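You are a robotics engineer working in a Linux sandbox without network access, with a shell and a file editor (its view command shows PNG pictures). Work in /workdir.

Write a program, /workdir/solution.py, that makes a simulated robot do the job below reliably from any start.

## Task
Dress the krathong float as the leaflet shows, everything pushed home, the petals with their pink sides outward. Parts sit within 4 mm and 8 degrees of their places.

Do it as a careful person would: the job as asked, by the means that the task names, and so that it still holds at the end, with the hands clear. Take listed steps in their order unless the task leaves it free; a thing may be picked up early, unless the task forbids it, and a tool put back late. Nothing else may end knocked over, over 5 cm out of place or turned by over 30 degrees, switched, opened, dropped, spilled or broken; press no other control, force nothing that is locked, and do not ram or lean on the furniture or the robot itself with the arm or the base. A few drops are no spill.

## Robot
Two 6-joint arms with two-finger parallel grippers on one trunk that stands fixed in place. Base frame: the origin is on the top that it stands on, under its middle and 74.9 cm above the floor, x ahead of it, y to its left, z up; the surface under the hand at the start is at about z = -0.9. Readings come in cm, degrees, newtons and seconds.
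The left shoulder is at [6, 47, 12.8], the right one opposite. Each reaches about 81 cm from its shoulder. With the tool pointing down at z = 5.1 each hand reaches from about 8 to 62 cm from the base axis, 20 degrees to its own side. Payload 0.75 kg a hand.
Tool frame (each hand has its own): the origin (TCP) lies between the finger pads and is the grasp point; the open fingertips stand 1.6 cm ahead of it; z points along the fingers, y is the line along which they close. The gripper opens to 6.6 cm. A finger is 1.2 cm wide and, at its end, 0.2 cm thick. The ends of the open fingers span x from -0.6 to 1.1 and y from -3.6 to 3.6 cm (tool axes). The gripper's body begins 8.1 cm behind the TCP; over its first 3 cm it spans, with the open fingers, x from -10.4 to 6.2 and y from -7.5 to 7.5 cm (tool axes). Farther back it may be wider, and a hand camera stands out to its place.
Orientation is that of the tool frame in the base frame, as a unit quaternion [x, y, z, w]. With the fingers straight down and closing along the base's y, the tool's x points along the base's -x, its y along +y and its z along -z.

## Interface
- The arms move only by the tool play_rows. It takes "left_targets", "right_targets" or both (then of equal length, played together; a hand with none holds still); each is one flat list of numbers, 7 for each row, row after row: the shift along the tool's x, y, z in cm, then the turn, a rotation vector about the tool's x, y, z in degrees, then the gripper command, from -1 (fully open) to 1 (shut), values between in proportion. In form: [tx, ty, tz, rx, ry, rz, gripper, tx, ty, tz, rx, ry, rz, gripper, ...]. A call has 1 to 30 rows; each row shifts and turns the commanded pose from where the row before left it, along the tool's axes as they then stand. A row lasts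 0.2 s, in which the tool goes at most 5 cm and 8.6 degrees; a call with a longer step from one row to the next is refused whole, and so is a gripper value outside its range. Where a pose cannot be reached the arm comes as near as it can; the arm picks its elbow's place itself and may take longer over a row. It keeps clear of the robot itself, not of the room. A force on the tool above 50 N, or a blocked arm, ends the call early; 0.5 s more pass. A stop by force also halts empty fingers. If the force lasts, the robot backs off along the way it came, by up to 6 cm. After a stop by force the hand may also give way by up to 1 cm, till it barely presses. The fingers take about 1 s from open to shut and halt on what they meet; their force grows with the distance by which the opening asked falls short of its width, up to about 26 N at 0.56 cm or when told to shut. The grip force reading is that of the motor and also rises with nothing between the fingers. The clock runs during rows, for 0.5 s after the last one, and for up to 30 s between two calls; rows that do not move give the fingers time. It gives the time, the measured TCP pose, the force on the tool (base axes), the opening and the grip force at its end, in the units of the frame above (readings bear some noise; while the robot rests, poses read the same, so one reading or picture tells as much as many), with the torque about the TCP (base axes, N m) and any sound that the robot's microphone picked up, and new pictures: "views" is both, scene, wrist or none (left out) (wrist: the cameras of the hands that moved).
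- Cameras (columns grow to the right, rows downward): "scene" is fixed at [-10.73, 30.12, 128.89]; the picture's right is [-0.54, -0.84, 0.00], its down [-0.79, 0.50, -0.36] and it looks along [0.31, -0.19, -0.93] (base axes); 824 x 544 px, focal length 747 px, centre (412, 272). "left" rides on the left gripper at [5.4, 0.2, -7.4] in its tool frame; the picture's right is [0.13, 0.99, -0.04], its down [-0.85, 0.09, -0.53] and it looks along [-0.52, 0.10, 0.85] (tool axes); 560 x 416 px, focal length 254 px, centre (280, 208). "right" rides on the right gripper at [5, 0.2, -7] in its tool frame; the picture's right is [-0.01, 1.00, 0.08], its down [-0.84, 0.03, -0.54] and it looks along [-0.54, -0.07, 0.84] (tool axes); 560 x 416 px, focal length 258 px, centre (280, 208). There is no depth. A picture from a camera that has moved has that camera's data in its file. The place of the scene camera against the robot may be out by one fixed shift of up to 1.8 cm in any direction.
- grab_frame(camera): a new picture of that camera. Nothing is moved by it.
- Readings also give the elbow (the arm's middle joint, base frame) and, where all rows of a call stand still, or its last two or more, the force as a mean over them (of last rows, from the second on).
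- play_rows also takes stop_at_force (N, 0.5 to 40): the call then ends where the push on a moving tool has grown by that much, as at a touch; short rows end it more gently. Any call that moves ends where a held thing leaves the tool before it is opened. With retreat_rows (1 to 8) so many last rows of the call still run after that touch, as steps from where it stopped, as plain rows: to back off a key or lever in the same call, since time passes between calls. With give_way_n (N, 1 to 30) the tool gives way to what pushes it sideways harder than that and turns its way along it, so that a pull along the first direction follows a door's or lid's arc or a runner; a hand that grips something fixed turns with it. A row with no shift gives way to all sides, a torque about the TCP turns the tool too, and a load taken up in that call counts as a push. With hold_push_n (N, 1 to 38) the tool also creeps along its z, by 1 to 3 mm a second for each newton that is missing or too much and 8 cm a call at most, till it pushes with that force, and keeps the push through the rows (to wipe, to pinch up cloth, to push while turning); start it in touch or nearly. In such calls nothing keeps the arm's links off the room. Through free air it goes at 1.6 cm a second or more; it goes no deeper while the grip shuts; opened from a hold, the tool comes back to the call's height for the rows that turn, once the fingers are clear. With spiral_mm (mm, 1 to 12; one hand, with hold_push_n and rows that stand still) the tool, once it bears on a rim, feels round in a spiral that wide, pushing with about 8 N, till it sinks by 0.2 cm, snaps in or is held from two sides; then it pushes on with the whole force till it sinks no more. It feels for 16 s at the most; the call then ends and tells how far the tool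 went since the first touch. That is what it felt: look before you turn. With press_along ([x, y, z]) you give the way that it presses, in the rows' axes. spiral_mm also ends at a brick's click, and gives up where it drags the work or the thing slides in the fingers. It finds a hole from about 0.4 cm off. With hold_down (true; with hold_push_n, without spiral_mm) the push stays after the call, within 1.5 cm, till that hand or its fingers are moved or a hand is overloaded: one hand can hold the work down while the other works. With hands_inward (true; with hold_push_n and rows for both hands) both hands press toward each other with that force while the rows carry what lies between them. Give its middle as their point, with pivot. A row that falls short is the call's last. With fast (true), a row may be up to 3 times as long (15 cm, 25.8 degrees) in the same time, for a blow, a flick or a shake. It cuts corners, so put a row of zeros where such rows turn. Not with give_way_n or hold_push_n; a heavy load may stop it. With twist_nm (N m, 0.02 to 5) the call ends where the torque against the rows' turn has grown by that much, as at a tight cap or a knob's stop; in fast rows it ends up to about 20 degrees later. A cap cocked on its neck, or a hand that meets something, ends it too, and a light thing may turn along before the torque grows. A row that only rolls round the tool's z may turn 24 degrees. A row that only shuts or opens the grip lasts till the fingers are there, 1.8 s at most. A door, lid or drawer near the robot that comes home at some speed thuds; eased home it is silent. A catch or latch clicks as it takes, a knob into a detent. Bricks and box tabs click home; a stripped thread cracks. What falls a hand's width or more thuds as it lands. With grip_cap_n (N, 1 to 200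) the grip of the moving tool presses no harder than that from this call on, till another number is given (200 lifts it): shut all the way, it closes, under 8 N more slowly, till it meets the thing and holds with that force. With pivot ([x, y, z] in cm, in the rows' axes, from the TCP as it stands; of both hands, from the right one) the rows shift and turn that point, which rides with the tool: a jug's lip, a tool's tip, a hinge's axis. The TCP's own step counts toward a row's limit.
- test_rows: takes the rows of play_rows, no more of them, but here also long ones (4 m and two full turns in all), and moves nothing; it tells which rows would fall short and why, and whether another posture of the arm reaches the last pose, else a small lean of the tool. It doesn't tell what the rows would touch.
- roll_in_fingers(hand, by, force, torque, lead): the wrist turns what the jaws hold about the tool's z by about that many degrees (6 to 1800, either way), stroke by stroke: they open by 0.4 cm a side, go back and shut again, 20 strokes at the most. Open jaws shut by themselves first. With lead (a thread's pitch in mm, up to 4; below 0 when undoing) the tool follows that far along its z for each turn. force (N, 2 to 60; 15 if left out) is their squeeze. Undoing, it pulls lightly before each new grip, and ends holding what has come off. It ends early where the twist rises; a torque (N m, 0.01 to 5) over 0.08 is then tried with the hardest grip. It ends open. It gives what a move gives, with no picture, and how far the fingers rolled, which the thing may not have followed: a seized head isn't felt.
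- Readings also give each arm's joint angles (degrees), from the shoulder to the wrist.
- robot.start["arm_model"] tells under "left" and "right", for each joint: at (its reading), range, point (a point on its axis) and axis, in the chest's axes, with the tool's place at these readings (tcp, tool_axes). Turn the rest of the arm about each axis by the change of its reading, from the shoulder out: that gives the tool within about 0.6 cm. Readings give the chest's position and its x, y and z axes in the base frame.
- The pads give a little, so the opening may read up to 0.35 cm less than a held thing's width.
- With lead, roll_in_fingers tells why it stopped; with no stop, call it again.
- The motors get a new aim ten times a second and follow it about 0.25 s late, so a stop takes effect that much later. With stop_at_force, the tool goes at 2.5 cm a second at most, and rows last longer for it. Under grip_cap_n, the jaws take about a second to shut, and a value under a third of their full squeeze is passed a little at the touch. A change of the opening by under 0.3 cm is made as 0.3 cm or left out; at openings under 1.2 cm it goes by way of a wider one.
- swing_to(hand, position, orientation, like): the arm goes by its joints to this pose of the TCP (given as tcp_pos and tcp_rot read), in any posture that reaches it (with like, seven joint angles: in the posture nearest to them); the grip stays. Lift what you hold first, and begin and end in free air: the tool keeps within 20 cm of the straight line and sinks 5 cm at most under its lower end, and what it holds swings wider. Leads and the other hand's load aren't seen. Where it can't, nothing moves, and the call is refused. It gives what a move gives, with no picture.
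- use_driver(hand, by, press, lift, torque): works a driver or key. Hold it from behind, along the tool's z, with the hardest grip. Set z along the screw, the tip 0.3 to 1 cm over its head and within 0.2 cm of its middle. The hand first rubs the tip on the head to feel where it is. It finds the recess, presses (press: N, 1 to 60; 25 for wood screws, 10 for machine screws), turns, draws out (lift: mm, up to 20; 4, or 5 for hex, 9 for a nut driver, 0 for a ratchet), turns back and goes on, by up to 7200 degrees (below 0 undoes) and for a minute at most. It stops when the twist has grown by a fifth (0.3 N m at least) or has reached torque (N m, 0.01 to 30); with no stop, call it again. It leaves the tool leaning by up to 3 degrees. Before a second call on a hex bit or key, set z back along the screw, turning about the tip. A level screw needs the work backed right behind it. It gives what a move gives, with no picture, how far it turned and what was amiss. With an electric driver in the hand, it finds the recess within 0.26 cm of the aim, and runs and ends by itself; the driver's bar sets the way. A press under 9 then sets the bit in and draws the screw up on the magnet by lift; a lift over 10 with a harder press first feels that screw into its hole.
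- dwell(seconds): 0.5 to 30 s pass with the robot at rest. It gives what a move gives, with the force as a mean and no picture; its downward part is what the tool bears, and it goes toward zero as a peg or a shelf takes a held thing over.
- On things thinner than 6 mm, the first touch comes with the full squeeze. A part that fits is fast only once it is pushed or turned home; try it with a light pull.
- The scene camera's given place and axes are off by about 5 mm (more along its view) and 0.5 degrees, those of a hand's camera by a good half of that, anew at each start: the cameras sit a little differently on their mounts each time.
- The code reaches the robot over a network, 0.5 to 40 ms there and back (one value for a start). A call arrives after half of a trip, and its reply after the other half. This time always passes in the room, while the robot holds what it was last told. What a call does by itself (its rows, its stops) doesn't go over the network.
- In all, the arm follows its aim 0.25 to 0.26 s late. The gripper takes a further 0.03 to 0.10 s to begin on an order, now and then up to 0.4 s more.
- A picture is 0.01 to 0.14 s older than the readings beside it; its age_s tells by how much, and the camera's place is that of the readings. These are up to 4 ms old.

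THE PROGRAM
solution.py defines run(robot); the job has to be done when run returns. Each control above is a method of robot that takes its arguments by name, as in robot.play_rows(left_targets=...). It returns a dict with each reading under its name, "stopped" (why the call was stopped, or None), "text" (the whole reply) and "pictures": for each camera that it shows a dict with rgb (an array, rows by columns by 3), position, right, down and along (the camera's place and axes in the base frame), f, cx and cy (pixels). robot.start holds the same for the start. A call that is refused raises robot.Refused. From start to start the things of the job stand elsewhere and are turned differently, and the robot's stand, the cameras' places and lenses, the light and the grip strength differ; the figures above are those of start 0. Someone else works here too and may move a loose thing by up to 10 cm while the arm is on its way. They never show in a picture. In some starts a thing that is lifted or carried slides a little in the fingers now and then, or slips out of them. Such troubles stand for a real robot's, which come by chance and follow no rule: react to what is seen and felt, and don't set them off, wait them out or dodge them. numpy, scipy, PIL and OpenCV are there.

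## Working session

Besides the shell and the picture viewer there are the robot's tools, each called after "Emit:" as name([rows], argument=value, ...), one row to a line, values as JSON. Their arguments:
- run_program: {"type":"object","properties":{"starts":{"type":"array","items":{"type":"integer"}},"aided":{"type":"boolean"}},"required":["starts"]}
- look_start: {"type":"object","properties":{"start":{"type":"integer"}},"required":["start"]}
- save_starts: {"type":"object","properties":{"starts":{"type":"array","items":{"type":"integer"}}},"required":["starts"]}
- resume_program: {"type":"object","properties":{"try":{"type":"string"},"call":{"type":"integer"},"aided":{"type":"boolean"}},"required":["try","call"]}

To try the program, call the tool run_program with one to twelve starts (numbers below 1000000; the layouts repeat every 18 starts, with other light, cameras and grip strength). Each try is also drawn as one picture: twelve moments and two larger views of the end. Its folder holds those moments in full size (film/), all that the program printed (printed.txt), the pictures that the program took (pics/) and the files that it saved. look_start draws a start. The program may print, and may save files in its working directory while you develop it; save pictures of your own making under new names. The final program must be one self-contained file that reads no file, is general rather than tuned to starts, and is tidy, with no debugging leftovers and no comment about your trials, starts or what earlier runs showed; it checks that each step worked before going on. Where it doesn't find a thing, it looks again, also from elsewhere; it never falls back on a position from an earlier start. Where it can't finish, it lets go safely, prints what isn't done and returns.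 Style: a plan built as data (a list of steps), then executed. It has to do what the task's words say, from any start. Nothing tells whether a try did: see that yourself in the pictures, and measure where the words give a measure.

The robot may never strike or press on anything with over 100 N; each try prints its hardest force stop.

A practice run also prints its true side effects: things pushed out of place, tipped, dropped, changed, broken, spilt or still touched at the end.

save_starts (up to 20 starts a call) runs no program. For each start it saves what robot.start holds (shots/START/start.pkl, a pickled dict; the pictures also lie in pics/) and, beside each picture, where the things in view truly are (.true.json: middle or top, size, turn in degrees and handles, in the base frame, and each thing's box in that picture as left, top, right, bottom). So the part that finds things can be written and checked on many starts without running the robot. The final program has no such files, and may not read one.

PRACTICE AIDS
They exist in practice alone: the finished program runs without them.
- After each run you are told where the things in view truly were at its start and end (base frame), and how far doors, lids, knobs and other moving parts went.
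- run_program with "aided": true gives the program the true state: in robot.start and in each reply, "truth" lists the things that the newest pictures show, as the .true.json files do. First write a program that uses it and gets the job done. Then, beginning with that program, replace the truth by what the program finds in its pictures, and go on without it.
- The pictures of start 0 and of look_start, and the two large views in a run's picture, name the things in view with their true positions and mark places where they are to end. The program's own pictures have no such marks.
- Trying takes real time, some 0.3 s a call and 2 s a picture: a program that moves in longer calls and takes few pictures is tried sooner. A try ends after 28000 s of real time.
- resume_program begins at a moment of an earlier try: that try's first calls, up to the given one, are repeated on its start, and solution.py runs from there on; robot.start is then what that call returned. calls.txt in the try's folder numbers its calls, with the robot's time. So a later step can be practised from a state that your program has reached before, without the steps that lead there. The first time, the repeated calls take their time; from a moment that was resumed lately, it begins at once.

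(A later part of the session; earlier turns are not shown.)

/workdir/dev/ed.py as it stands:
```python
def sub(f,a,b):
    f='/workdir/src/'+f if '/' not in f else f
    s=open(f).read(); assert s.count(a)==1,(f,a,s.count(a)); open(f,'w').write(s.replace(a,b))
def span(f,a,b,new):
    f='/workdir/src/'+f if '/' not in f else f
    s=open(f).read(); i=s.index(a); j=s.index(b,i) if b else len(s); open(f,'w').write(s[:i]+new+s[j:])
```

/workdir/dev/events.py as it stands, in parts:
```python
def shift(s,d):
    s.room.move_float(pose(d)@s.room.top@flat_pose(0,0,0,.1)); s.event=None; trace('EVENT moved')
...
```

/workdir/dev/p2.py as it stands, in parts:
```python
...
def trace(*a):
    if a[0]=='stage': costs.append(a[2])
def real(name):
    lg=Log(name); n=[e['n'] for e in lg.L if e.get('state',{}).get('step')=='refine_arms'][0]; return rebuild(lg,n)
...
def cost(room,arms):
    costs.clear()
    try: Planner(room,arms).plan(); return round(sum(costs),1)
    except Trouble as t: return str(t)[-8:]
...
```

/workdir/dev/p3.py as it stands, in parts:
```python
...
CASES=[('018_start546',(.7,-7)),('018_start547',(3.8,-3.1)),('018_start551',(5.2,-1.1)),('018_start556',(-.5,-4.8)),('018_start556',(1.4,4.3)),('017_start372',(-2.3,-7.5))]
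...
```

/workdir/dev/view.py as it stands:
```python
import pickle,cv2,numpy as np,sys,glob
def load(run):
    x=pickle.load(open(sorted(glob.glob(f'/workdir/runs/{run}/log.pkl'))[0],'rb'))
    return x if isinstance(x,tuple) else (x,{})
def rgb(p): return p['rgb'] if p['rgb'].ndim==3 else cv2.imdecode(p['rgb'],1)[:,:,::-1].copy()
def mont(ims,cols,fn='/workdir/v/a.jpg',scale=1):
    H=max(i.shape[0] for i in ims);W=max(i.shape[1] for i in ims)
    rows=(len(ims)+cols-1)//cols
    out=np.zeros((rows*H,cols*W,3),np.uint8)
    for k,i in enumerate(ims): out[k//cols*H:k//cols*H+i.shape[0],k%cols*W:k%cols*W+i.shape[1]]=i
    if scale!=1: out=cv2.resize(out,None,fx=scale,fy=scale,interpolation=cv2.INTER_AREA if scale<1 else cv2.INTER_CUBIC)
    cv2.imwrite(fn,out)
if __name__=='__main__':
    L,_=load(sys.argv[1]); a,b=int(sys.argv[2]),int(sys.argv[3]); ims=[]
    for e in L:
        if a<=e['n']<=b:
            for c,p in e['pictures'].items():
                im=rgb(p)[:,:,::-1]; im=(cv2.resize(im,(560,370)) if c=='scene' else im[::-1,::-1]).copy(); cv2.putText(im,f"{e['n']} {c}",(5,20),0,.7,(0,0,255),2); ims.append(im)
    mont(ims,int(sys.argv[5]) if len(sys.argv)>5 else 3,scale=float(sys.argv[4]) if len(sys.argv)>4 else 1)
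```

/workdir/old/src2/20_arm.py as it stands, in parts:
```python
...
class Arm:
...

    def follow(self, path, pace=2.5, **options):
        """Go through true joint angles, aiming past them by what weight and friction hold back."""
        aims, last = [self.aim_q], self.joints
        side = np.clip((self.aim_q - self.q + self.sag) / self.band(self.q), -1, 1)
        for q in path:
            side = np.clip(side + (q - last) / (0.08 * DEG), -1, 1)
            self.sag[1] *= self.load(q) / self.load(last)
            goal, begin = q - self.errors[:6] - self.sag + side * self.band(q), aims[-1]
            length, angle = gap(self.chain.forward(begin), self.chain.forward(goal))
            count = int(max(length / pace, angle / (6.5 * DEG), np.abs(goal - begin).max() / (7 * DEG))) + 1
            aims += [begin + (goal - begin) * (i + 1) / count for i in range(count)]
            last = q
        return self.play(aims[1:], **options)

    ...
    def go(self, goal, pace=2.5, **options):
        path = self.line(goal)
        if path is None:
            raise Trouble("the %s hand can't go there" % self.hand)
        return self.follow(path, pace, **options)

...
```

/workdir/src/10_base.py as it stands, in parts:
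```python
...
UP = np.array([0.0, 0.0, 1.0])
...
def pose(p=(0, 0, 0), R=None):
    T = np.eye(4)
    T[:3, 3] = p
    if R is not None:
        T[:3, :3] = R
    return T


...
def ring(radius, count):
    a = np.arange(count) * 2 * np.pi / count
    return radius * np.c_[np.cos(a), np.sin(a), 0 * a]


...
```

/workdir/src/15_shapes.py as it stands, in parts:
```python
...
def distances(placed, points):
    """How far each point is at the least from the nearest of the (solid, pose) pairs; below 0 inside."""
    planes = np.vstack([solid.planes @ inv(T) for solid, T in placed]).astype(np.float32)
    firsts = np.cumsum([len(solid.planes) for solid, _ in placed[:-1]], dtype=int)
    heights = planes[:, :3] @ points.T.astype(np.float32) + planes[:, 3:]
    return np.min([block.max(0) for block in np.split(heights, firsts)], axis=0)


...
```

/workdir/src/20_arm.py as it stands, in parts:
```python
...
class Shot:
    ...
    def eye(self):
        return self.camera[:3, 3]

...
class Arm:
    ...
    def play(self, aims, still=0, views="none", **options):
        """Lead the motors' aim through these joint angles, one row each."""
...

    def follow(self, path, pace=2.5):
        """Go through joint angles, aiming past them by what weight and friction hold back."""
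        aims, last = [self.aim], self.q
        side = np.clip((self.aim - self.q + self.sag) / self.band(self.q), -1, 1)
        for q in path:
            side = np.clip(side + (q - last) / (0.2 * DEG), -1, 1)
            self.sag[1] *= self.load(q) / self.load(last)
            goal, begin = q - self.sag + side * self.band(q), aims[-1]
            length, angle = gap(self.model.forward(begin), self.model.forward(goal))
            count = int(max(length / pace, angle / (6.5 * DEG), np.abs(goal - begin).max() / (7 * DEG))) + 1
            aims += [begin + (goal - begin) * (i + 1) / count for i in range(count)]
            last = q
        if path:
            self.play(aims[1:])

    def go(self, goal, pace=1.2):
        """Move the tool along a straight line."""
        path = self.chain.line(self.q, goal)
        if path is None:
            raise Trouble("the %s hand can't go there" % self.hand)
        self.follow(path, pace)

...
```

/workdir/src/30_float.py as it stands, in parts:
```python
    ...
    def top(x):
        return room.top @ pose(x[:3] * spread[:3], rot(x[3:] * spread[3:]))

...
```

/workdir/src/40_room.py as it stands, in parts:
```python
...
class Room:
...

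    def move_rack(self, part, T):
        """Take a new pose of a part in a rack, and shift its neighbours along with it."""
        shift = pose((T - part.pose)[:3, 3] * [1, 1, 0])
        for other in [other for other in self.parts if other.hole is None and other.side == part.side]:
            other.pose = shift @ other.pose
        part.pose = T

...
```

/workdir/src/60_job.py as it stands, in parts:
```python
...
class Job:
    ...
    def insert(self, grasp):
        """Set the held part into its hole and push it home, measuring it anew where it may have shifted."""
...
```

```bash
cd /workdir && cat src/25_outline.py src/30_float.py src/50_find.py
```

```text
# ---------------------------------------------------------------- outlines

class Outline:
    """The outline of a thing at a pose, as far as one picture would show it."""

    def __init__(self, shot, solids, T, floor=-np.inf, blinds=(), spacing=2.5):
        eye = apply(inv(T), shot.eye)
        pieces = []
        for solid in solids:
            points, normals, widths = solid.outline(eye, spacing / shot.f)
            free = apply(T, points)[:, 2] > floor
            for other in solids:
                if other is not solid and other.tint == solid.tint:
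                    free &= np.isinf(other.hit(eye, points + 0.04 * normals))
                elif other is not solid:
                    free &= other.hit(eye, points - 0.02 * normals) > 0.999
            pieces.append((points[free], normals[free], widths[free], np.full(free.sum(), solid.tint)))
        columns = [np.concatenate(column) for column in zip(*pieces)]
        seen = shot.sees(apply(T, columns[0]), blinds)
        self.shot, self.count = shot, int(seen.sum())
        self.points, normals, widths, self.tints = [column[seen] for column in columns]
        outward = (shot.project(apply(T, self.points + 0.01 * normals)) - shot.project(apply(T, self.points))) * 100
        zoom = np.linalg.norm(outward, axis=1)
        self.normals, self.halves = unit(outward), zoom * widths / 2
        self.weights = spacing * 12 / zoom * np.where(self.points[:, 2] < 2.1, 3, 1) * (1 + np.abs(normals[:, 2]))

    def match(self, poses, reach=2.0):
        """For each pose and each point, from -1 to 1, how clearly the picture has the thing's edge there."""
        local = inv(self.shot.camera) @ poses
        points = (self.points @ local[:, :3, :3].transpose(0, 2, 1) + local[:, None, :3, 3]).astype(np.float32)
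        pixels = points[..., :2] / np.maximum(points[..., 2:], 0.5) * self.shot.f + self.shot.centre
        inward, outward = np.minimum(reach, self.halves)[:, None] * self.normals, reach * self.normals
        contrast = np.empty(pixels.shape[:2], np.float32)
        for tint in set(self.tints):
            own = self.tints == tint
            at = pixels[:, own]
            contrast[:, own] = self.shot.sample(tint, at - inward[own]) - self.shot.sample(tint, at + outward[own])
        contrast /= np.abs(contrast) + 0.12
        span = reach - 1.2
        pixels += np.maximum(span + 0.4 - self.halves, 0)[:, None] * self.normals
        a, b = (self.shot.sample(None, pixels + side * self.normals) for side in (-span, span))
        edge = np.abs(np.sqrt(a) - np.sqrt(b)) @ np.ones(3, np.float32)
        return 0.15 * contrast + (0.5 + 0.35 * contrast) * edge / (edge + np.where(self.tints == "tan", 1.2, 3))


def fit_pose(views, solids, T, spread, about=None, floor=-np.inf, blinds=(), runs=1):
    """The pose near T whose outline best fits the views, each a shot with the frame that T counts from.

    spread tells how far the pose may be off along and round the axes of the pose about.
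    Also gives each view's outline match, point by point.
    """
    about = T if about is None else about
    rng = np.random.default_rng(0)

    def moved(x):
        steps = np.tile(np.eye(4), (len(x), 1, 1))
        steps[:, :3, 3] = x[:, :3] * spread[:3]
        steps[:, :3, :3] = Rotation.from_rotvec(x[:, 3:] * spread[3:]).as_matrix()
        return about @ steps @ (inv(about) @ T)

    def outlines(x, spacing):
        at = moved(x[None])[0]
        return [(Outline(shot, solids, frame @ at, floor, blinds, spacing), frame) for shot, frame in views]

    def climb(best):
        cloud = np.eye(6)
        for reach, spacing, counts in [(4.0, 6, (900, 300, 300)), (2.8, 4, (300, 200)), (2.0, 2.5, (200,) * 7)]:
            shown = [(outline, frame) for outline, frame in outlines(best, spacing) if outline.count]
            for count in counts:
                x = np.vstack([best, best + rng.standard_normal((count, 6)) @ np.linalg.cholesky(cloud).T])
                poses = moved(x)
                cost = 0.5 * np.sum(x ** 2, axis=1)
                for outline, frame in shown:
                    cost -= outline.match(frame @ poses, reach) @ outline.weights
                elite = x[np.argsort(cost)[:24]]
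                before, best = best, elite[:8].mean(0)
                cloud = np.cov(elite.T) * 1.2 + 0.3 * np.outer(best - before, best - before) + 1e-6 * np.eye(6)
            cloud *= 2
        return cost.min(), best

    best = min((climb(np.zeros(6)) for _ in range(runs)), key=lambda run: run[0])[1]
    found = moved(best[None])
    return found[0], [outline.match(frame @ found)[0] if outline.count else np.zeros(0)
                      for outline, frame in outlines(best, 2.5)]

# ---------------------------------------------------------------- the float's holes

# How far each joint's zero, seat and tilt, then the camera's seat, tilt and focal length may be off.
ERROR_SPREAD = np.concatenate([[zero * DEG] + [0.08] * 3 + [0.15 * DEG] * 3 for zero in (2.5, 0.6, 0.4, 4, 3, 4)]
                              + [[0.25] * 3 + [0.3 * DEG] * 3 + [0.004]])


def disc(size):
    return cv2.getStructuringElement(cv2.MORPH_ELLIPSE, (size, size))


def dark_spots(rgb):
    """Column, row and area of each dark spot on a pale green ground, be it lit or shaded."""
    rgb, spots = rgb.astype(np.float32), []
    r, g, b = cv2.split(cv2.GaussianBlur(rgb, (0, 0), 1))
    pale = (g > 35) & (0.55 * g < r) & (r < 1.15 * g) & (b < 1.08 * g)
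    for size, level in [(37, 0.55), (37, 0.3), (11, 0.6)]:
        dark = rgb[:, :, 1] < level * cv2.morphologyEx(g, cv2.MORPH_CLOSE, np.ones((size, size)))
        _, labels, stats, middles = cv2.connectedComponentsWithStats(dark.astype(np.uint8))
        for i, (x, y, w, h, area) in enumerate(stats):
            window = np.s_[y - 5:y + h + 5, x - 5:x + w + 5]
            if not 2 <= area <= 1200 or pale[window].shape != (h + 10, w + 10) or pale[window].mean() < 0.4:
                continue
            ink = spot_ink(rgb[window], pale[window], (labels[window] == i).astype(np.uint8))
            if ink.sum() > 1 and all(np.hypot(*(middles[i] - spot[:2])) > 2 + spot[2] ** 0.5 for spot in spots):
                rows, columns = np.mgrid[window]
                spots.append([(ink * columns).sum() / ink.sum(), (ink * rows).sum() / ink.sum(), ink.sum()])
    return np.array(spots).reshape(-1, 3)


def spot_ink(patch, pale, core):
    """How dark each pixel of a spot is against the ground next to it; nothing where that isn't of one colour."""
    inner = cv2.dilate(core, disc(5)) > 0
    around = (cv2.dilate(core, disc(9)) > 0) & ~inner
    (r, g, _), ink = patch[around].T, np.zeros(core.shape)
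    if pale[around].mean() > 0.7 and g.std() < (0.35 if np.log((r + 10) / (g + 10)).std() < 0.07 else 0.13) * g.mean():
        weights = cdist(np.argwhere(inner), np.argwhere(around)) ** -4
        ink[inner] = np.clip((0.85 - patch[inner][:, 1] * weights.sum(1) / (weights @ g)) / 0.7, 0, 1)
    return ink


def spots_on_level(shot, z):
    """The dark spots' pixels, their places on a level as complex numbers, and the holes they may be."""
    spots = dark_spots(shot.rgb)
    places = shot.on_level(spots[:, :2], z)
    depth = (places - shot.eye) @ shot.camera[:3, 2]
    areas = spots[:, 2] * np.abs(depth) ** 3 / (shot.f ** 2 * abs(shot.eye[2] - z))
    return spots[:, :2], places[:, 0] + 1j * places[:, 1], np.abs(np.log(areas[:, None] / HOLE_AREAS) + 0.15) < 0.7


def match_holes(shot, z, scale, slack):
    """Find the float's pattern of holes anywhere in a picture: their pixels and numbers."""
    pixels, places, may_be = spots_on_level(shot, z)
    pattern = (HOLES[:, 0] + 1j * HOLES[:, 1]) * scale
    spot, hole = np.nonzero(may_be)
    a, b = np.triu_indices(len(spot), 1)
    seen, known = places[spot[a]] - places[spot[b]], pattern[hole[a]] - pattern[hole[b]]
    fits = (np.abs(known) > 2) & (np.abs(np.abs(seen) - np.abs(known)) < slack * (0.6 + 0.15 * np.abs(known)))
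    if not fits.any():
        return pixels[:0], hole[:0]
    turn = seen[fits] / known[fits]
    shift = places[spot[a[fits]]] - turn * pattern[hole[a[fits]]]
    misses = np.abs(turn[:, None] * pattern[hole] + shift[:, None] - places[spot])
    miss = misses[np.clip(1 - (misses / slack) ** 2, 0, 1).sum(1).argmax()]
    order = [i for i in np.argsort(miss) if miss[i] < slack]
    keep = [order[i] for i in np.unique(hole[order], return_index=True)[1]]
    return pixels[spot[keep]], hole[keep]


def fit_flat(model, seen):
    """The level pose that carries model points onto seen ones."""
    m, s = model[:, 0] + 1j * model[:, 1], seen[:, 0] + 1j * seen[:, 1]
    yaw = np.angle(np.sum((s - s.mean()) * np.conj(m - m.mean())))
    shift = s.mean() - np.exp(1j * yaw) * m.mean()
    return flat_pose(shift.real, shift.imag, seen[0, 2], yaw)


def calibrate(arms, sightings, top, scale):
    """Fit the arms' errors and the float's pose and size to all sightings of its holes.

    Also gives how many pixels each sighting is left off by.
    """
    def misses(x):
        for arm, errors in zip(arms, x[5:].reshape(2, -1) * ERROR_SPREAD):
            if not np.array_equal(errors, arm.errors):
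                arm.assume(errors)
                for shot, _, _ in sightings:
                    if shot.arm is arm:
                        shot.place()
        places = apply(flat_pose(*x[:4]), HOLES * x[4])
        return [(shot.project(places[holes]) - pixels).ravel() for shot, pixels, holes in sightings]

    def costs(x, noise):
        off = np.concatenate(misses(x)) / noise
        return np.r_[x[5:], (x[4] - 0.96) / 0.05, off / (1 + (off / 2) ** 2) ** 0.3]

    x = np.r_[top[:3, 3], yaw_of(top), scale, np.concatenate([arm.errors / ERROR_SPREAD for arm in arms])]
    first = np.median(np.abs(np.concatenate(misses(x))))
    for noise in ([10, 0.25] if first > 3 else [0.25]):
        x = least_squares(costs, x, args=(noise,), max_nfev=8, ftol=1e-3).x
    return flat_pose(*x[:4]), x[4], np.array([np.median(np.abs(off)) for off in misses(x)])


def register(shot, room):
    """The float's pose as one picture has it, and the empty holes that were found near where they are expected."""
    pattern = HOLES * room.scale
    pixels, places, may_be = spots_on_level(shot, room.top[2, 3])
    may_be[:, list(room.seated())] = False
    away = np.where(may_be, np.abs(places[:, None] - apply(room.top, pattern) @ [1, 1j, 0]), np.inf)
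    spots, holes = np.nonzero((away < 1.0) & (away == away.min(0, initial=np.inf)))
    spread = np.array([0.25, 0.25, 0.06, 0.15 * DEG, 0.15 * DEG, 0.7 * DEG])

    def top(x):
        return room.top @ pose(x[:3] * spread[:3], rot(x[3:] * spread[3:]))

    def misses(x):
        return shot.project(apply(top(x), pattern[holes])) - pixels[spots]

    while len(holes):
        x = least_squares(lambda x: np.r_[x, misses(x).ravel() / 0.25], np.zeros(6)).x
        off = np.linalg.norm(misses(x), axis=1)
        if off.max() < 1.2:
            trace("register", holes, x * spread * [10, 10, 10, 57, 57, 57], off.max())  #D
            return top(x), holes
        spots, holes = np.delete(spots, off.argmax()), np.delete(holes, off.argmax())
    return room.top, holes

# ---------------------------------------------------------------- finding things

SIGHT = 60.0  # how far off a hand's camera still makes out a part
GRAIN = 0.25  # how finely the bench is searched


def mean_match(matches, least=9):
    """The views' mean outline match; 0 where too little of the outline shows."""
    shown = [match.mean() for match in matches if len(match) >= least]
    return float(np.mean(shown)) if shown else 0.0


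def grid(z):
    """Places all over the bench on one level, GRAIN apart: rows along y, columns along x."""
    return np.stack(np.meshgrid(np.arange(2, 68, GRAIN), np.arange(-58, 58, GRAIN), z), -1)[:, :, 0]


def find_racks(shots, room):
    """The wooden racks as solids, by the side on which they stand."""
    places, blinds = grid(room.rack_top), room.screens()
    sums, counts = np.zeros((2, *places.shape[:2]))
    for shot in shots:
        seen = np.linalg.norm(places - shot.eye, axis=-1) < SIGHT
        seen[seen] = shot.sees(places[seen], blinds)
        if seen.sum() * GRAIN ** 2 > 1200:
            r, g, b = cv2.split(np.log(shot.sample(None, shot.project(places))))
            warmth = 2 * r - g - b
            sums += seen * (warmth > np.percentile(warmth[seen], 45) + 0.4)
            counts += seen
    wood = cv2.morphologyEx((sums > 0.4 * counts + 0.5).astype(np.uint8), cv2.MORPH_OPEN, disc(5))
    racks = {}
    for outline in sorted(cv2.findContours(wood, cv2.RETR_EXTERNAL, cv2.CHAIN_APPROX_SIMPLE)[0], key=cv2.contourArea):
        if cv2.contourArea(outline) * GRAIN ** 2 > 150:
            corners = cv2.boxPoints(cv2.minAreaRect(outline)) * GRAIN + places[0, 0, :2]
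            rack = Solid([(x, y, z) for x, y in corners for z in (room.table, room.rack_top)])
            racks[side_of(rack.middle)] = rack
            trace("rack", rack.middle, np.array(cv2.minAreaRect(outline)[1]) * GRAIN / room.scale, cv2.contourArea(outline) * GRAIN ** 2)  #D
    return racks


def colour_bumps(shot, piece):
    """For each pixel, from 0 to 1, how much a patch of this piece's colour and width stands out there."""
    width = np.ptp(piece.corners[:, 1])
    pixels = np.mgrid[:shot.rgb.shape[0], :shot.rgb.shape[1]][::-1].transpose(1, 2, 0)
    size = int(width * shot.f / 18 + 7) | 1
    nearness = cv2.GaussianBlur(shot.sample(piece.tint, pixels) + 10, (0, 0), 0.5 + 0.4 * min(width, 3))
    ground = np.maximum(cv2.morphologyEx(nearness, cv2.MORPH_OPEN, np.ones((size, size))), np.median(nearness) - 0.1)
    bumps = cv2.dilate(np.maximum(nearness - ground, 0), disc(3))
    return bumps / (bumps + 0.4)


def colour_votes(shots, kind, places, blinds):
    """How much the kind's colour stands out above each place of a grid, in the views that show it."""
    sums, counts = np.zeros((2, len(kind.core), *places.shape[:2]))
    for shot in shots:
        bumps = colour_bumps(shot, kind.solids[0])
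        near = np.linalg.norm(places - shot.eye, axis=-1) < SIGHT
        for i, height in enumerate(kind.core):
            points, seen = places + UP * height, near.copy()
            seen[near] = shot.sees(points[near], blinds)
            vote = cv2.remap(bumps, shot.project(points).astype(np.float32), None, cv2.INTER_LINEAR)
            sums[i] += seen * np.log(vote + 0.05)
            counts[i] += seen
    return np.mean(np.exp((sums - 0.3) / (counts + 0.2)) * (counts > 1), axis=0)


def standing_parts(shots, room, racks, kind, known):
    """As many parts of a kind as the float lacks, as far as they are seen to stand in a rack."""
    places, blinds = grid(room.rack_top - room.depth), room.screens()
    votes = cv2.GaussianBlur(colour_votes(shots, kind, places, blinds), (0, 0), 0.3 + 0.6 * np.ptp(kind.skin[:, 1]))
    spread = np.array([0.5, 0.5, 0.1, 0.005, 0.005, 1e-4 if kind.round else 0.25])
    wanted, found = room.lacks(kind), {}

    def free(points):
        feet = [(0, 0, -99)] + [part.pose[:3, 3] for part in [*known, *found]]
        on_rack = [distances([(rack, np.eye(4)) for rack in racks], points + aside) < 0 for aside in ring(1.5, 6)]
        return np.all(on_rack, axis=0) & (cdist(points, feet).min(1) > 5.5)

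    votes *= free(places.reshape(-1, 3)).reshape(votes.shape)
    for _ in range(4 * wanted + 6):
        vote, place = votes.max(), places[np.unravel_index(votes.argmax(), votes.shape)]
        if vote < 0.2 or sum(score > 0.66 for score in found.values()) >= wanted:
            break
        votes[np.linalg.norm(places - place, axis=-1) < 2.5] = 0
        views = [(shot, np.eye(4)) for shot in shots if np.linalg.norm(place - shot.eye) < SIGHT]
        fits = [fit_pose(views, kind.solids, flat_pose(*place, yaw * DEG), spread, floor=room.rack_top - 0.1,
                         blinds=blinds) for yaw in range(0, 1 if kind.round else 360, 45)]
        T, matches = max(fits, key=lambda fit: mean_match(fit[1]))
        trace("stand", kind.name, T[:3, 3], yaw_of(T) / DEG, vote, mean_match(matches), [len(m) for m in matches])  #D
        score = mean_match(matches) + 0.5 * min(vote, 0.5)
        if score > 0.55 and sum(len(match) > 12 for match in matches) > 1 and free(T[None, :3, 3])[0]:
            found[Part(kind, flat_pose(*T[:2, 3], place[2], yaw_of(T)))] = score
            votes[np.linalg.norm(places - T[:3, 3], axis=-1) < 5.5] = 0
    return sorted(found, key=found.get, reverse=True)[:wanted]


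def float_in_place(shot, room, blinds):
    """Whether a picture shows the outline of the float and its dressing where they are expected."""
    spread = np.array([0.15, 0.15, 0.05, 1e-6, 1e-6, 0.01])
    top, matches = fit_pose([(shot, np.eye(4))], room.dressed(), room.top, spread, blinds=blinds)
    return mean_match(matches) > 0.3 and gap(top, room.top)[0] < 0.8


def seated_parts(shots, room):
    """The parts that are seen to sit in the float; where too little of a hole's part shows, it stays as it was."""
    known, found = room.seated(), []
    for hole, name in enumerate(HOLE_KINDS):
        part = known.get(hole) or Part(room.kinds[name], room.seat(hole), hole)
        spread = np.array([0.12, 0.12, 0.12, 0.03, 0.03, 1e-4 if part.kind.round else 0.04])
        T, matches = fit_pose([(shot, np.eye(4)) for shot in shots], part.kind.solids, part.pose, spread,
                              floor=room.floor(part), blinds=room.blinds(but=part))
        match = mean_match(matches)
        trace("seated", name, hole, hole in known, (T - part.pose)[:3, 3], gap(T, part.pose)[1] / DEG, match)  #D
        if gap(T, part.pose)[1] < 7 * DEG and (match > 0.42 or (hole in known and not 0 < abs(match) < 0.28)):
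            found.append(part)
    return found


def locate_float(shots, room):
    """The float's pose after it may have been moved: its place by its outline, its turn by its empty holes."""
    steps = np.arange(-14, 14, 0.35)
    poses = np.array([pose((x, y, 0)) @ room.top for x in steps for y in steps])
    outlines = [Outline(shot, [room.float], room.top, spacing=6) for shot in shots]
    top = poses[np.argmax(sum(outline.match(poses, 4.0).sum(1) for outline in outlines if outline.count))]
    top, matches = fit_pose([(shot, np.eye(4)) for shot in shots], [room.float], top,
                            np.array([0.7, 0.7, 1e-4, 1e-6, 1e-6, 1e-6]), runs=2)
    if mean_match(matches) < 0.25:
        raise Trouble("the float is not to be seen")
    turns, empty = np.arange(-180, 180) * DEG, np.setdiff1d(range(len(HOLES)), list(room.seated()))
    pattern = HOLES[empty] @ [1, 1j, 0] * room.scale
    holes = top[:3, 3] @ [1, 1j, 0] + np.exp(1j * (yaw_of(top) + turns[:, None])) * pattern
    scores = -0.5 * np.abs(turns)
    for shot in shots:
        _, places, may_be = spots_on_level(shot, top[2, 3])
        scores += (np.exp(-np.abs(holes[:, None] - places[:, None]) ** 2 / 0.15) * may_be[:, empty]).sum((1, 2))
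    trace("locate", top[:3, 3], turns[scores.argmax()] / DEG, scores.max(), mean_match(matches))  #D
    return top @ flat_pose(0, 0, 0, turns[scores.argmax()])


def find_leaflet(shots, room):
    """The leaflet's board as a solid, from print that shows in several pictures; None where there is too little."""
    sift, matcher, points = cv2.SIFT_create(), cv2.BFMatcher(), []
    marks = [sift.detectAndCompute(cv2.cvtColor(shot.rgb, cv2.COLOR_RGB2GRAY), None) for shot in shots]
    for (a, (a_at, a_look)), (b, (b_at, b_look)) in itertools.combinations(zip(shots, marks), 2):
        if min(len(a_at), len(b_at)) < 2 or np.linalg.norm(a.eye - b.eye) < 5:
            continue
        for best, second in matcher.knnMatch(a_look, b_look, k=2):
            if best.distance < 0.75 * second.distance:
                u, v = unit(a.rays(a_at[best.queryIdx].pt)), unit(b.rays(b_at[best.trainIdx].pt))
                s, t = np.linalg.lstsq(np.c_[u, -v], b.eye - a.eye, rcond=None)[0]
                if 8 < s < 70 and u @ v < 0.99 and np.linalg.norm(a.eye + s * u - b.eye - t * v) < 0.3:
                    points.append(a.eye + s * u)
    points = np.array([p for p in points if p[2] > room.top[2, 3] + 1]).reshape(-1, 3)
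    if len(points) < 30:
        return None
    a, b, c = np.random.default_rng(0).choice(points, (3, 600))
    normals = unit(np.cross(b - a, c - a) + 1e-9)
    on_plane = np.abs(points @ normals.T - np.sum(a * normals, axis=1)) < 0.4
    points = points[on_plane[:, (on_plane.sum(0) * (np.abs(normals[:, 2]) < 0.75)).argmax()]]
    points = points[(cdist(points, points) < 4).sum(1) > 3]
    if len(points) < 30:
        return None
    middle = points.mean(0)
    front = np.linalg.svd(points - middle, full_matrices=False)[2][2]
    front *= np.sign(front[2])
    along = unit(np.cross(UP, front))
    rise = np.cross(front, along)
    reach = (points - middle) @ along
    board = [middle + along * y + rise * (z - middle[2]) / rise[2]
             for y in (min(reach.min() - 2.5, reach.max() - 39), max(reach.max() + 2.5, reach.min() + 39))
             for z in (room.table, max(room.table + 28, points[:, 2].max() + 3))]
    trace("leaflet", len(points), front, reach.min(), reach.max(), np.array(board).ravel())  #D
    return Solid(np.vstack([board, [(x, y, room.table) for x, y, _ in board] - front * [2, 2, 0]]))
```

```bash
cd /workdir && cat dev/p2.py dev/p3.py; cat dev/ends.py; ls; ls runs 2>/dev/null | tail -15
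```

```text
"""planner feasibility with shifted floats in real rooms"""
import os; os.environ['OMP_NUM_THREADS']=os.environ['OPENBLAS_NUM_THREADS']='1'
exec(open('/workdir/dev/off.py').read())
costs=[]
def trace(*a):
    if a[0]=='stage': costs.append(a[2])
def real(name):
    lg=Log(name); n=[e['n'] for e in lg.L if e.get('state',{}).get('step')=='refine_arms'][0]; return rebuild(lg,n)
def shifts(room,seed,count):
    rng=np.random.default_rng(seed); top=room.top; out=[]
    for _ in range(3000):
        a=rng.uniform(0,6.3); d=rng.uniform(4,10); T=pose((d*np.cos(a),d*np.sin(a),0))@top
        g=[distances([(room.fixtures[f],np.eye(4))],apply(T,np.vstack([ring(10*room.scale,60),ring(7,20)]))-UP*3.6).min() for f in('left','right','ahead')]
        if min(g)>-.3: out.append((T,np.array(g)))
        if len(out)==count: break
    return out
def cost(room,arms):
    costs.clear()
    try: Planner(room,arms).plan(); return round(sum(costs),1)
    except Trouble as t: return str(t)[-8:]
if __name__=='__main__':
  for name in sys.argv[1:]:
    room,arms=real(name); top=room.top
    for T,g in shifts(room,int(name[-3:]),4):
        room.top=T; print(name,top[:2,3].round(),(T-top)[:2,3].round(1),g.round(1),cost(room,arms),flush=True)
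exec(open('/workdir/dev/p2.py').read().split("if __name__")[0])
CASES=[('018_start546',(.7,-7)),('018_start547',(3.8,-3.1)),('018_start551',(5.2,-1.1)),('018_start556',(-.5,-4.8)),('018_start556',(1.4,4.3)),('017_start372',(-2.3,-7.5))]
if __name__=='__main__':
  for name,d in CASES:
    room,arms=real(name); room.top=pose((*d,0))@room.top; P=Planner(room,arms); print(name,room.top[:2,3],round(yaw_of(room.top)/DEG))
    mar=frozenset(p for p in P.places if p.hole is not None and p.kind.name=='marigold')
    f=lambda D:' '.join(f"{k[0].hand[0]}{k[1]}" for k in D)
    for p in P.places:
        if p.kind.name=='petal' and p.hole is not None: print('  ',p.hole,f(P.cheapest(p,mar)))
    src={}
    for p in P.places:
        if p.kind.name=='petal' and p.hole is None:
            for k in P.cheapest(p,frozenset()): src[k]=src.get(k,0)+1
    print('   rack',' '.join(f"{k[0].hand[0]}{k[1]}:{v}" for k,v in sorted(src.items(),key=lambda i:(i[0][0].hand,i[0][1]))))
"""last two pictures of each try of a batch"""
import sys,glob,cv2,os; sys.path.insert(0,'/workdir/dev')
from view import mont
ims=[]
for d in sorted(glob.glob(f'/workdir/runs/{sys.argv[1]}_start*')):
    fs=sorted(glob.glob(d+'/pics/*.png'),key=lambda f:int(os.path.basename(f).split('_')[0]))[-2:]
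    for f in fs:
        im=cv2.imread(f)[::-1,::-1][140:410,165:395].copy(); cv2.putText(im,d.split('start')[-1],(3,14),0,.5,(0,0,255),2); ims.append(im)
mont(ims,6)
build.py
dev
mont.py
old
pics
runs
shots
solution.py
src
start0
v
z.py
F_start12_
F_start13_
F_start14_
F_start15_
F_start16_
F_start17_
F_start1_
F_start2_
F_start3_
F_start4_
F_start5_
F_start6_
F_start7_
F_start8_
F_start9_
```

```bash
cd /workdir && ls runs | grep -v '^F_' | sed 's/_start.*//' | uniq -c | tr '\n' ' '; echo; grep -l LOST runs/01[5-8]*/trace.txt; grep -h -B3 -A1 LOST runs/01[5-8]*/trace.txt | cut -c1-170 | head -40; grep TROUBLE runs/01[6-8]*/trace.txt | cut -c1-150; cat dev/sum.sh; cat dev/off.py; cat dev/hook.py
```

```text
      1 002       1 004       2 005       1 006       1 007       1 008       2 009       1 010       7 011       8 012       6 013       6 014      12 015      12 016      12 017      12 018 
runs/016_start183/trace.txt:1265 1679 TROUBLE the petal won't go home
runs/016_start189/trace.txt:1003 1507 TROUBLE the fingers missed the incense
runs/016_start193/trace.txt:658 1114 TROUBLE the left hand can't reach its goal
runs/016_start193/trace.txt:1164 1754 TROUBLE the incense won't go home
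runs/016_start193/trace.txt:1390 2026 TROUBLE the incense won't go home
runs/016_start195/trace.txt:400 685 TROUBLE the float is not where it was
runs/016_start195/trace.txt:994 1534 TROUBLE the float is not where it was
runs/016_start195/trace.txt:1199 1808 TROUBLE the incense did not stay in its hole
runs/017_start365/trace.txt:731 1089 TROUBLE the petal is not where it was
runs/017_start365/trace.txt:786 1279 TROUBLE the petal is not where it was
runs/017_start366/trace.txt:346 601 TROUBLE the right hand has no clear way
runs/017_start371/trace.txt:351 613 TROUBLE the right hand has no clear way
runs/017_start371/trace.txt:470 788 TROUBLE the right hand has no clear way
runs/017_start371/trace.txt:473 791 TROUBLE the right hand has no clear way
runs/017_start371/trace.txt:475 793 TROUBLE the right hand has no clear way
runs/017_start371/trace.txt:477 794 TROUBLE the right hand has no clear way
runs/017_start372/trace.txt:74 202 TROUBLE the float has been moved
runs/017_start375/trace.txt:629 997 TROUBLE the right hand has no clear way
runs/017_start375/trace.txt:631 998 TROUBLE the right hand has no clear way
runs/017_start375/trace.txt:633 1000 TROUBLE the right hand has no clear way
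runs/018_start540/trace.txt:691 1053 TROUBLE the right hand can't go there
runs/018_start551/trace.txt:74 199 TROUBLE the float has been moved
runs/018_start551/trace.txt:474 871 TROUBLE the left hand can't reach its goal
runs/018_start555/trace.txt:71 204 TROUBLE the float has been moved
runs/018_start556/trace.txt:109 301 TROUBLE the marigold is not where it was
for d in $(ls -d /workdir/runs/$1_start* | sort -V); do t=$d/trace.txt; echo "== $(basename $d) sunk $(grep -c SUNK $t) miss $(grep MISS $t | awk '{printf "%s%s ", substr($4,1,1),$5}') $(tail -1 $t)"; grep -E "TROUBLE|LOST|NOT HOME|STOP|CRASH|NOTE|no view" $t | cut -c1-170 | head -${2:-8}; done
import sys,glob,time; sys.path.insert(0,'/workdir/dev')
from view import *
for _f in sorted(glob.glob('/workdir/src/*.py')): exec(compile(open(_f).read(),_f,'exec'))
np.set_printoptions(suppress=True, precision=2, linewidth=200)
def trace(*a): print(*[round(float(x),2) if isinstance(x,(float,np.floating)) else x for x in a])
G={}
def keep(*a,**k): pass
class Fake:
    def __init__(s,start): s.start=start
def dec(e):
    e=dict(e); e['pictures']={c:dict(p,rgb=rgb(p)) for c,p in e['pictures'].items()}; return e
class Log:
    def __init__(s,run):
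        s.L,s.ex=load(run); s.arms={h:Arm(Fake(dec(s.L[0])),h) for h in HANDS}
        for h in HANDS:
            e=s.ex['errors'][h]
            if len(e)==13: x=np.zeros(49); x[:42:7]=e[:6]; x[42:]=e[6:]; e=x
            s.arms[h].assume(e); s.arms[h].partner=s.arms[OTHER[h]]
    def arm(s,n,h): a=s.arms[h]; a.note(s.L[n]); return a
    def shot(s,n,h=None):
        h=h or [c for c in s.L[n]['pictures'] if c!='scene'][0]; s.arm(n,OTHER[h]); return Shot(s.arm(n,h),dec(s.L[n])['pictures'][h])
def draw(sh,solids,T,size=360,pad=14,floor=-99,txt='',blinds=()):
    px=sh.project(apply(T,np.vstack([s.corners for s in solids]))); px=np.clip(px,0,[559,415]); c=(px.max(0)+px.min(0))/2; r=int((px.max(0)-px.min(0)).max()/2+pad); c=c.round()
    im=cv2.getRectSubPix(sh.rgb,(2*r+1,2*r+1),tuple(map(float,c))); k=size/(2*r+1); im=cv2.resize(im,(size,size),interpolation=cv2.INTER_CUBIC)
    im=(255*(im/max(im.max(),1))**.75).astype(np.uint8)[:,:,::-1].copy()
    o=Outline(sh,solids,T,floor,blinds)
    if o.count:
        for p in (sh.project(apply(T,o.points))-c+r+.5)*k-.5: cv2.circle(im,tuple((p*16).astype(int).tolist()),16,(0,0,255) if solids[0].tint=='green' else (255,255,0),-1,cv2.LINE_AA,4)
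    im=im[::-1,::-1].copy(); cv2.putText(im,txt,(3,14),0,.45,(255,255,255),1); return im
def rebuild(lg,n):
    """the room and arms as they were at call n"""
    L=lg.L; st=[e for e in L[:n+1] if 'state' in e][-1]['state']; room=Room(st['top'],st['s'])
    ns=[e['n'] for e in L if e.get('state',{}).get('step')=='survey'][:8]; shots=[lg.shot(m) for m in ns]
    first=[lg.shot(e['n']) for e in L if e.get('state',{}).get('step')=='learn_arms']
    if 'fixtures' in st: room.fixtures={k:Solid(c) for k,c in st['fixtures'].items()}
    else: room.fixtures['ahead']=find_leaflet(shots[:4]+first,room); room.fixtures.update(find_racks(shots,room))
    room.parts=[Part(room.kinds[k],P,h) for k,P,h in st['parts']]
    for h in HANDS:
        a=lg.arm(n,h); k,a.hold=st['holds'][h]; a.kind=k and room.kinds[k]
    return room,list(lg.arms.values())


import pickle, traceback, time as _time
np.set_printoptions(suppress=True, precision=2, linewidth=250, legacy='1.25')
G = dict(rec=None, job=None, out=None, kept=[])
class Rec:
    def __init__(s, robot):
        s.r = robot; s.start = robot.start; s.Refused = robot.Refused; s.log = []; s.n = 0; s.keep('start', {}, robot.start)
    def keep(s, name, kw, r):
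        d = {k: v for k, v in r.items() if k != 'pictures'}; d['call'] = name; d['kw'] = kw; d['n'] = s.n
        d['pictures'] = {c: {k: (cv2.imencode('.png', np.asarray(v)[:, :, ::-1])[1] if k == 'rgb' else v) for k, v in p.items()} for c, p in r.get('pictures', {}).items()}
        for c, p in r.get('pictures', {}).items(): G[c] = s.n
        if d['pictures'] and G['job'] and G['job'].room:
            j = G['job']; d['state'] = dict(top=j.room.top, s=j.room.scale, errors={a.hand: a.errors for a in j.arms}, holds={a.hand: (a.kind and a.kind.name, a.hold) for a in j.arms}, parts=[(p.kind.name, p.pose, p.hole) for p in j.room.parts], fixtures={k: f.corners for k, f in j.room.fixtures.items()}, step=G.get('step'))
        s.log.append(d); s.last = r
    def __getattr__(s, name):
        def f(**kw):
            r = getattr(s.r, name)(**kw); s.n += 1; s.keep(name, kw, r)
            if r.get('stopped'): trace('STOP', r['stopped'])
            for l in r['text'].split('\n'):
                if l and not l.startswith(('time:','left_','right_','chest ','right joints','left joints','taken','every row','hardest press','stops so far')): trace('NOTE', l[:200])
            return r
        return f
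def trace(*a):
    if a[0] == 'STEP': G['step'] = a[1]
    print(G['rec'].n, int(G['rec'].last['time']), *[round(float(x), 2) if isinstance(x, (float, np.floating)) else x for x in a], file=G['out'], flush=True)
def keep(tag, shots, solids, T, floor=-99):
    G['kept'].append((tag, [(G[s.arm.hand], s.arm.hand) for s in shots], solids[0].tint, T, floor))
def expose(job): G['job'] = job
def run(robot):
    G.update(rec=None, job=None, kept=[]); G['rec'] = robot = Rec(robot); G['out'] = open('trace.txt', 'w'); t0 = _time.time()
    try: main(robot)
    except Exception: trace('CRASH', traceback.format_exc()); print(traceback.format_exc()[-300:])
    finally:
        trace('END', _time.time() - t0, _time.process_time()); pickle.dump((robot.log, dict(errors={a.hand: a.errors for a in G['job'].arms}, kept=G['kept'])), open('log.pkl', 'wb'))
```

```bash
cd /workdir && cat > dev/s6.py <<'EOF'
import re,glob,sys,numpy as np
for f in sorted(glob.glob('/workdir/runs/%s_start*/trace.txt'%sys.argv[1])):
    first=False; k=0
    for l in open(f):
        if 'STEP pick' in l: first=True; k+=1; miss=False
        if 'MISS' in l or 'SUNK' in l: miss=True
        w=l.split()
        if len(w)>2 and w[2]=='gauge' and not miss:
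            A=[np.array(x.split(),float) for x in re.findall(r'\[([^\]]*)\]',l)]
            if np.linalg.norm(A[1])>0.7 or np.linalg.norm(A[2])>9: print(f.split('/')[-2],k,w[1],w[3],'gauge',A[1],A[2],A[3])
        if len(w)>2 and w[2]=='hover' and not miss:
            A=[np.array(x.split(),float) for x in re.findall(r'\[([^\]]*)\]',l)]
            if np.linalg.norm(A[0])>0.2: print(f.split('/')[-2],k,w[1],'hover',A[0],A[1])
EOF
python dev/s6.py '01[678]' | cut -c1-130 | head -60; grep -il "slip\|slid" runs/01[5-8]*/*.txt | head
```

```text
016_start180 7 668 petal gauge [-0.1   0.87  0.04] [-7.06 -1.09  3.65] [0.4  0.71]
016_start180 8 735 petal gauge [ 0.11 -0.82  0.18] [ 6.77  0.98 -2.88] [0.45 0.58]
016_start180 9 805 petal gauge [-0.01  0.71  0.11] [-6.03 -0.62  2.61] [0.44 0.71]
016_start180 11 919 petal gauge [ 0.08 -0.8   0.28] [ 6.38  0.49 -2.94] [0.53 0.55]
016_start180 12 1000 petal gauge [ 0.09  1.3  -0.12] [-9.81 -0.06  6.94] [0.46 0.71]
016_start180 13 1086 petal gauge [ 0.19 -0.97 -0.01] [ 8.78  1.48 -3.64] [0.47 0.76]
016_start180 14 1146 petal gauge [-0.04  0.78  0.01] [-6.49 -0.57  2.77] [0.45 0.7 ]
016_start180 17 1337 candle gauge [ 0.72 -0.06 -0.56] [0.64 0.64 0.68] [0.45 0.47]
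016_start181 7 671 petal gauge [-0.   -0.77  0.18] [ 7.55 -0.18 -1.97] [0.42 0.69]
016_start181 8 735 petal gauge [-0.06  0.85  0.13] [-8.27 -1.75  3.35] [0.62 0.64]
016_start181 8 746 hover [0.11 0.28 0.04] [0.5  0.64]
016_start181 12 1029 petal gauge [ 0.18 -0.77 -0.27] [ 4.6   1.25 -6.93] [0.42 0.68]
016_start181 13 1089 petal gauge [0.16 0.83 0.11] [-6.26 -0.78  5.59] [0.51 0.66]
016_start181 13 1101 hover [0.27 0.48 0.05] [0.31 0.64]
016_start181 16 1318 candle gauge [ 0.61  0.1  -0.42] [-1.57 -1.25 -1.2 ] [0.43 0.56]
016_start183 6 611 petal gauge [-0.3   1.18  0.29] [-9.97 -1.64  3.73] [0.49 0.66]
016_start183 7 713 petal gauge [-0.27  0.95  0.3 ] [-7.88 -1.99  3.33] [0.53 0.65]
016_start183 10 949 petal gauge [-0.41  1.28  0.29] [-11.35  -3.42   4.16] [0.51 0.66]
016_start183 11 1135 petal gauge [-0.24  1.11  0.23] [-9.61 -1.54  2.9 ] [0.46 0.68]
016_start183 13 1303 petal gauge [-0.25  0.89  0.2 ] [-7.21 -2.19  3.79] [0.55 0.68]
016_start183 14 1426 petal gauge [ 0.07 -0.94  0.16] [ 5.83  2.14 -6.8 ] [0.48 0.73]
016_start184 10 891 petal gauge [ 0.03 -1.16  0.1 ] [10.81 -0.32 -3.32] [0.6  0.59]
016_start184 12 1123 petal gauge [0.22 0.83 0.11] [-6.86  2.23  4.01] [0.49 0.62]
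016_start184 13 1210 petal gauge [0.11 0.95 0.06] [-7.29 -1.38  5.76] [0.51 0.7 ]
016_start184 16 1447 candle gauge [ 0.68  0.07 -0.37] [-0.8   0.53  0.62] [0.48 0.5 ]
016_start187 15 1263 petal gauge [ 0.27 -0.92 -0.04] [ 8.15  2.19 -2.89] [0.46 0.66]
016_start188 8 732 petal gauge [-0.07 -0.71  0.07] [ 6.51 -0.16 -3.27] [0.52 0.65]
016_start188 16 1353 candle gauge [ 0.83 -0.06 -0.44] [ 0.19  0.66 -0.1 ] [0.49 0.57]
016_start189 10 923 petal gauge [-0.29  0.89  0.12] [-7.93 -1.81  4.29] [0.5  0.72]
016_start189 11 981 petal gauge [0.02 1.22 0.21] [-9.75 -0.55  7.83] [0.57 0.71]
016_start189 14 1211 petal gauge [0.14 1.04 0.1 ] [-7.88 -0.91  6.8 ] [0.6  0.73]
016_start189 15 1286 petal gauge [ 0.14 -0.89  0.14] [ 8.47  0.6  -3.89] [0.45 0.72]
016_start189 16 1362 candle gauge [ 0.66  0.06 -0.41] [-0.3  -0.39  1.24] [0.38 0.48]
016_start189 16 1370 hover [-0.1  -0.05 -0.45] [0.61 0.43]
016_start193 16 1382 petal gauge [ 0.17 -0.69  0.04] [ 7.12  1.46 -2.19] [0.48 0.69]
016_start193 17 1475 candle gauge [ 0.61  0.11 -0.51] [-0.59  0.78  0.79] [0.36 0.5 ]
016_start193 17 1486 hover [-0.27 -0.03 -0.39] [0.47 0.47]
016_start194 6 608 petal gauge [-0.02  1.37  0.14] [-10.82   0.31   7.74] [0.54 0.69]
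016_start194 7 685 petal gauge [0.17 0.95 0.08] [-8.52  1.89  4.13] [0.52 0.7 ]
016_start194 8 771 petal gauge [0.17 1.38 0.07] [-10.78   0.75   7.97] [0.53 0.68]
016_start194 10 914 petal gauge [ 0.19 -1.2   0.14] [11.18  1.44 -3.63] [0.52 0.68]
016_start194 12 1059 petal gauge [ 0.35 -1.17 -0.1 ] [ 9.1   1.61 -7.65] [0.53 0.72]
016_start194 15 1241 petal gauge [-0.25  1.07  0.27] [-10.24  -2.28  -1.29] [0.64 0.68]
016_start194 16 1327 hover [-0.16  0.02 -0.13] [0.51 0.51]
016_start194 16 1342 hover [0.05 0.02 0.29] [0.42 0.53]
016_start195 1 343 marigold gauge [ 0.3   0.1  -0.28] [-3.37  9.41 -2.07] [0.48 0.52]
016_start195 6 612 petal gauge [ 0.17 -1.08  0.11] [ 9.27 -0.02 -5.32] [0.43 0.66]
016_start195 7 674 petal gauge [0.13 1.37 0.18] [-11.42   0.83   6.54] [0.48 0.68]
016_start195 10 934 petal gauge [-0.01 -1.14  0.16] [11.43  1.04 -4.25] [0.48 0.67]
016_start195 10 944 hover [-0.16  0.3  -0.06] [0.48 0.69]
016_start195 12 1101 hover [-0.08  0.43 -0.05] [0.4  0.69]
016_start195 15 1314 petal gauge [-0.27 -1.48 -0.31] [16.07 -2.09 -2.92] [0.49 0.69]
016_start196 6 615 petal gauge [0.17 1.04 0.19] [-7.4  -0.05  4.82] [0.45 0.69]
016_start196 9 845 petal gauge [-0.13  0.68  0.22] [-4.64 -1.69  4.5 ] [0.54 0.72]
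016_start196 13 1129 petal gauge [ 0.15 -0.71  0.1 ] [ 6.37 -0.15 -2.58] [0.46 0.62]
016_start196 14 1207 petal gauge [0.09 1.26 0.11] [-9.8   0.11  6.65] [0.5 0.7]
016_start196 16 1339 petal gauge [0.04 0.95 0.14] [-8.38 -1.57  3.33] [0.45 0.71]
016_start196 17 1405 candle gauge [ 0.61  0.03 -0.61] [ 0.49 -1.62  1.54] [0.45 0.54]
016_start197 7 676 petal gauge [-0.09  0.95  0.28] [-8.6  -2.11  2.24] [0.41 0.69]
016_start197 9 853 petal gauge [-0.32  0.82  0.4 ] [-7.51 -4.57  2.13] [0.48 0.65]
```

```bash
cd /workdir && python - <<'EOF'
import sys; sys.path.insert(0,'/workdir/dev')
from ed import *
sub('src/20_arm.py','def follow(self, path, pace=2.5):','def follow(self, path, pace=2.5, **options):')
sub('src/20_arm.py','self.play(aims[1:])','self.play(aims[1:], **options)')
sub('src/20_arm.py','def go(self, goal, pace=1.2):','def go(self, goal, pace=1.2, **options):')
sub('src/20_arm.py','self.follow(path, pace)','self.follow(path, pace, **options)')
sub('src/40_room.py','''    def move_rack(self, part, T):''','''    def crowding(self, shift):
        """How closely the racks and the leaflet would stand round the float after a shift."""
        foot = self.top[None, :3, 3] * [1, 1, 0] + shift + UP * (self.table + 0.3)
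        return sum(distances([(self.fixtures[name], np.eye(4))], foot)[0] ** -3 for name in ("left", "right", "ahead"))

    def move_rack(self, part, T):''')
EOF
cat > dev/p6.py <<'EOF'
exec(open('/workdir/dev/p3.py').read().split("if __name__=='__main__':\n  for")[0])
for name,d in CASES[int(sys.argv[1])::2]:
    room,arms=real(name); room.top=pose((*d,0))@room.top
    s=min(ring(3.5,16),key=room.crowding); g=[round(float(distances([(room.fixtures[f],np.eye(4))],room.top[None,:3,3]-UP*3.5)[0]),1) for f in('left','right','ahead')]
    room.top=pose(s)@room.top; t=time.time(); print(name,g,s,room.top[:2,3],cost(room,arms),round(time.time()-t),flush=True)
EOF
(python dev/p6.py 0 & python dev/p6.py 1; wait) 2>&1 | tail -20
```

```text
018_start546 [25.1, 10.4, 12.5] [-2.47  2.47  0.  ] [37.29 -7.6 ] 47.6 7
018_start547 [21.8, 12.0, 9.6] [-3.23  1.34  0.  ] [36.87 -4.01] 49.6 8
018_start556 [23.8, 7.3, 10.4] [-1.34  3.23  0.  ] [38.21 -2.82] 44.8 7
018_start551 [19.3, 13.0, 8.7] [-3.23  1.34  0.  ] [37.31 -7.1 ] 45.6 7
018_start556 [14.6, 16.6, 9.4] [-3.5  0.   0. ] [37.95  3.05] 44.5 7
017_start372 [25.9, 8.5, 14.0] [-1.34  3.23  0.  ] [32.59 -7.29] 47.9 8
```

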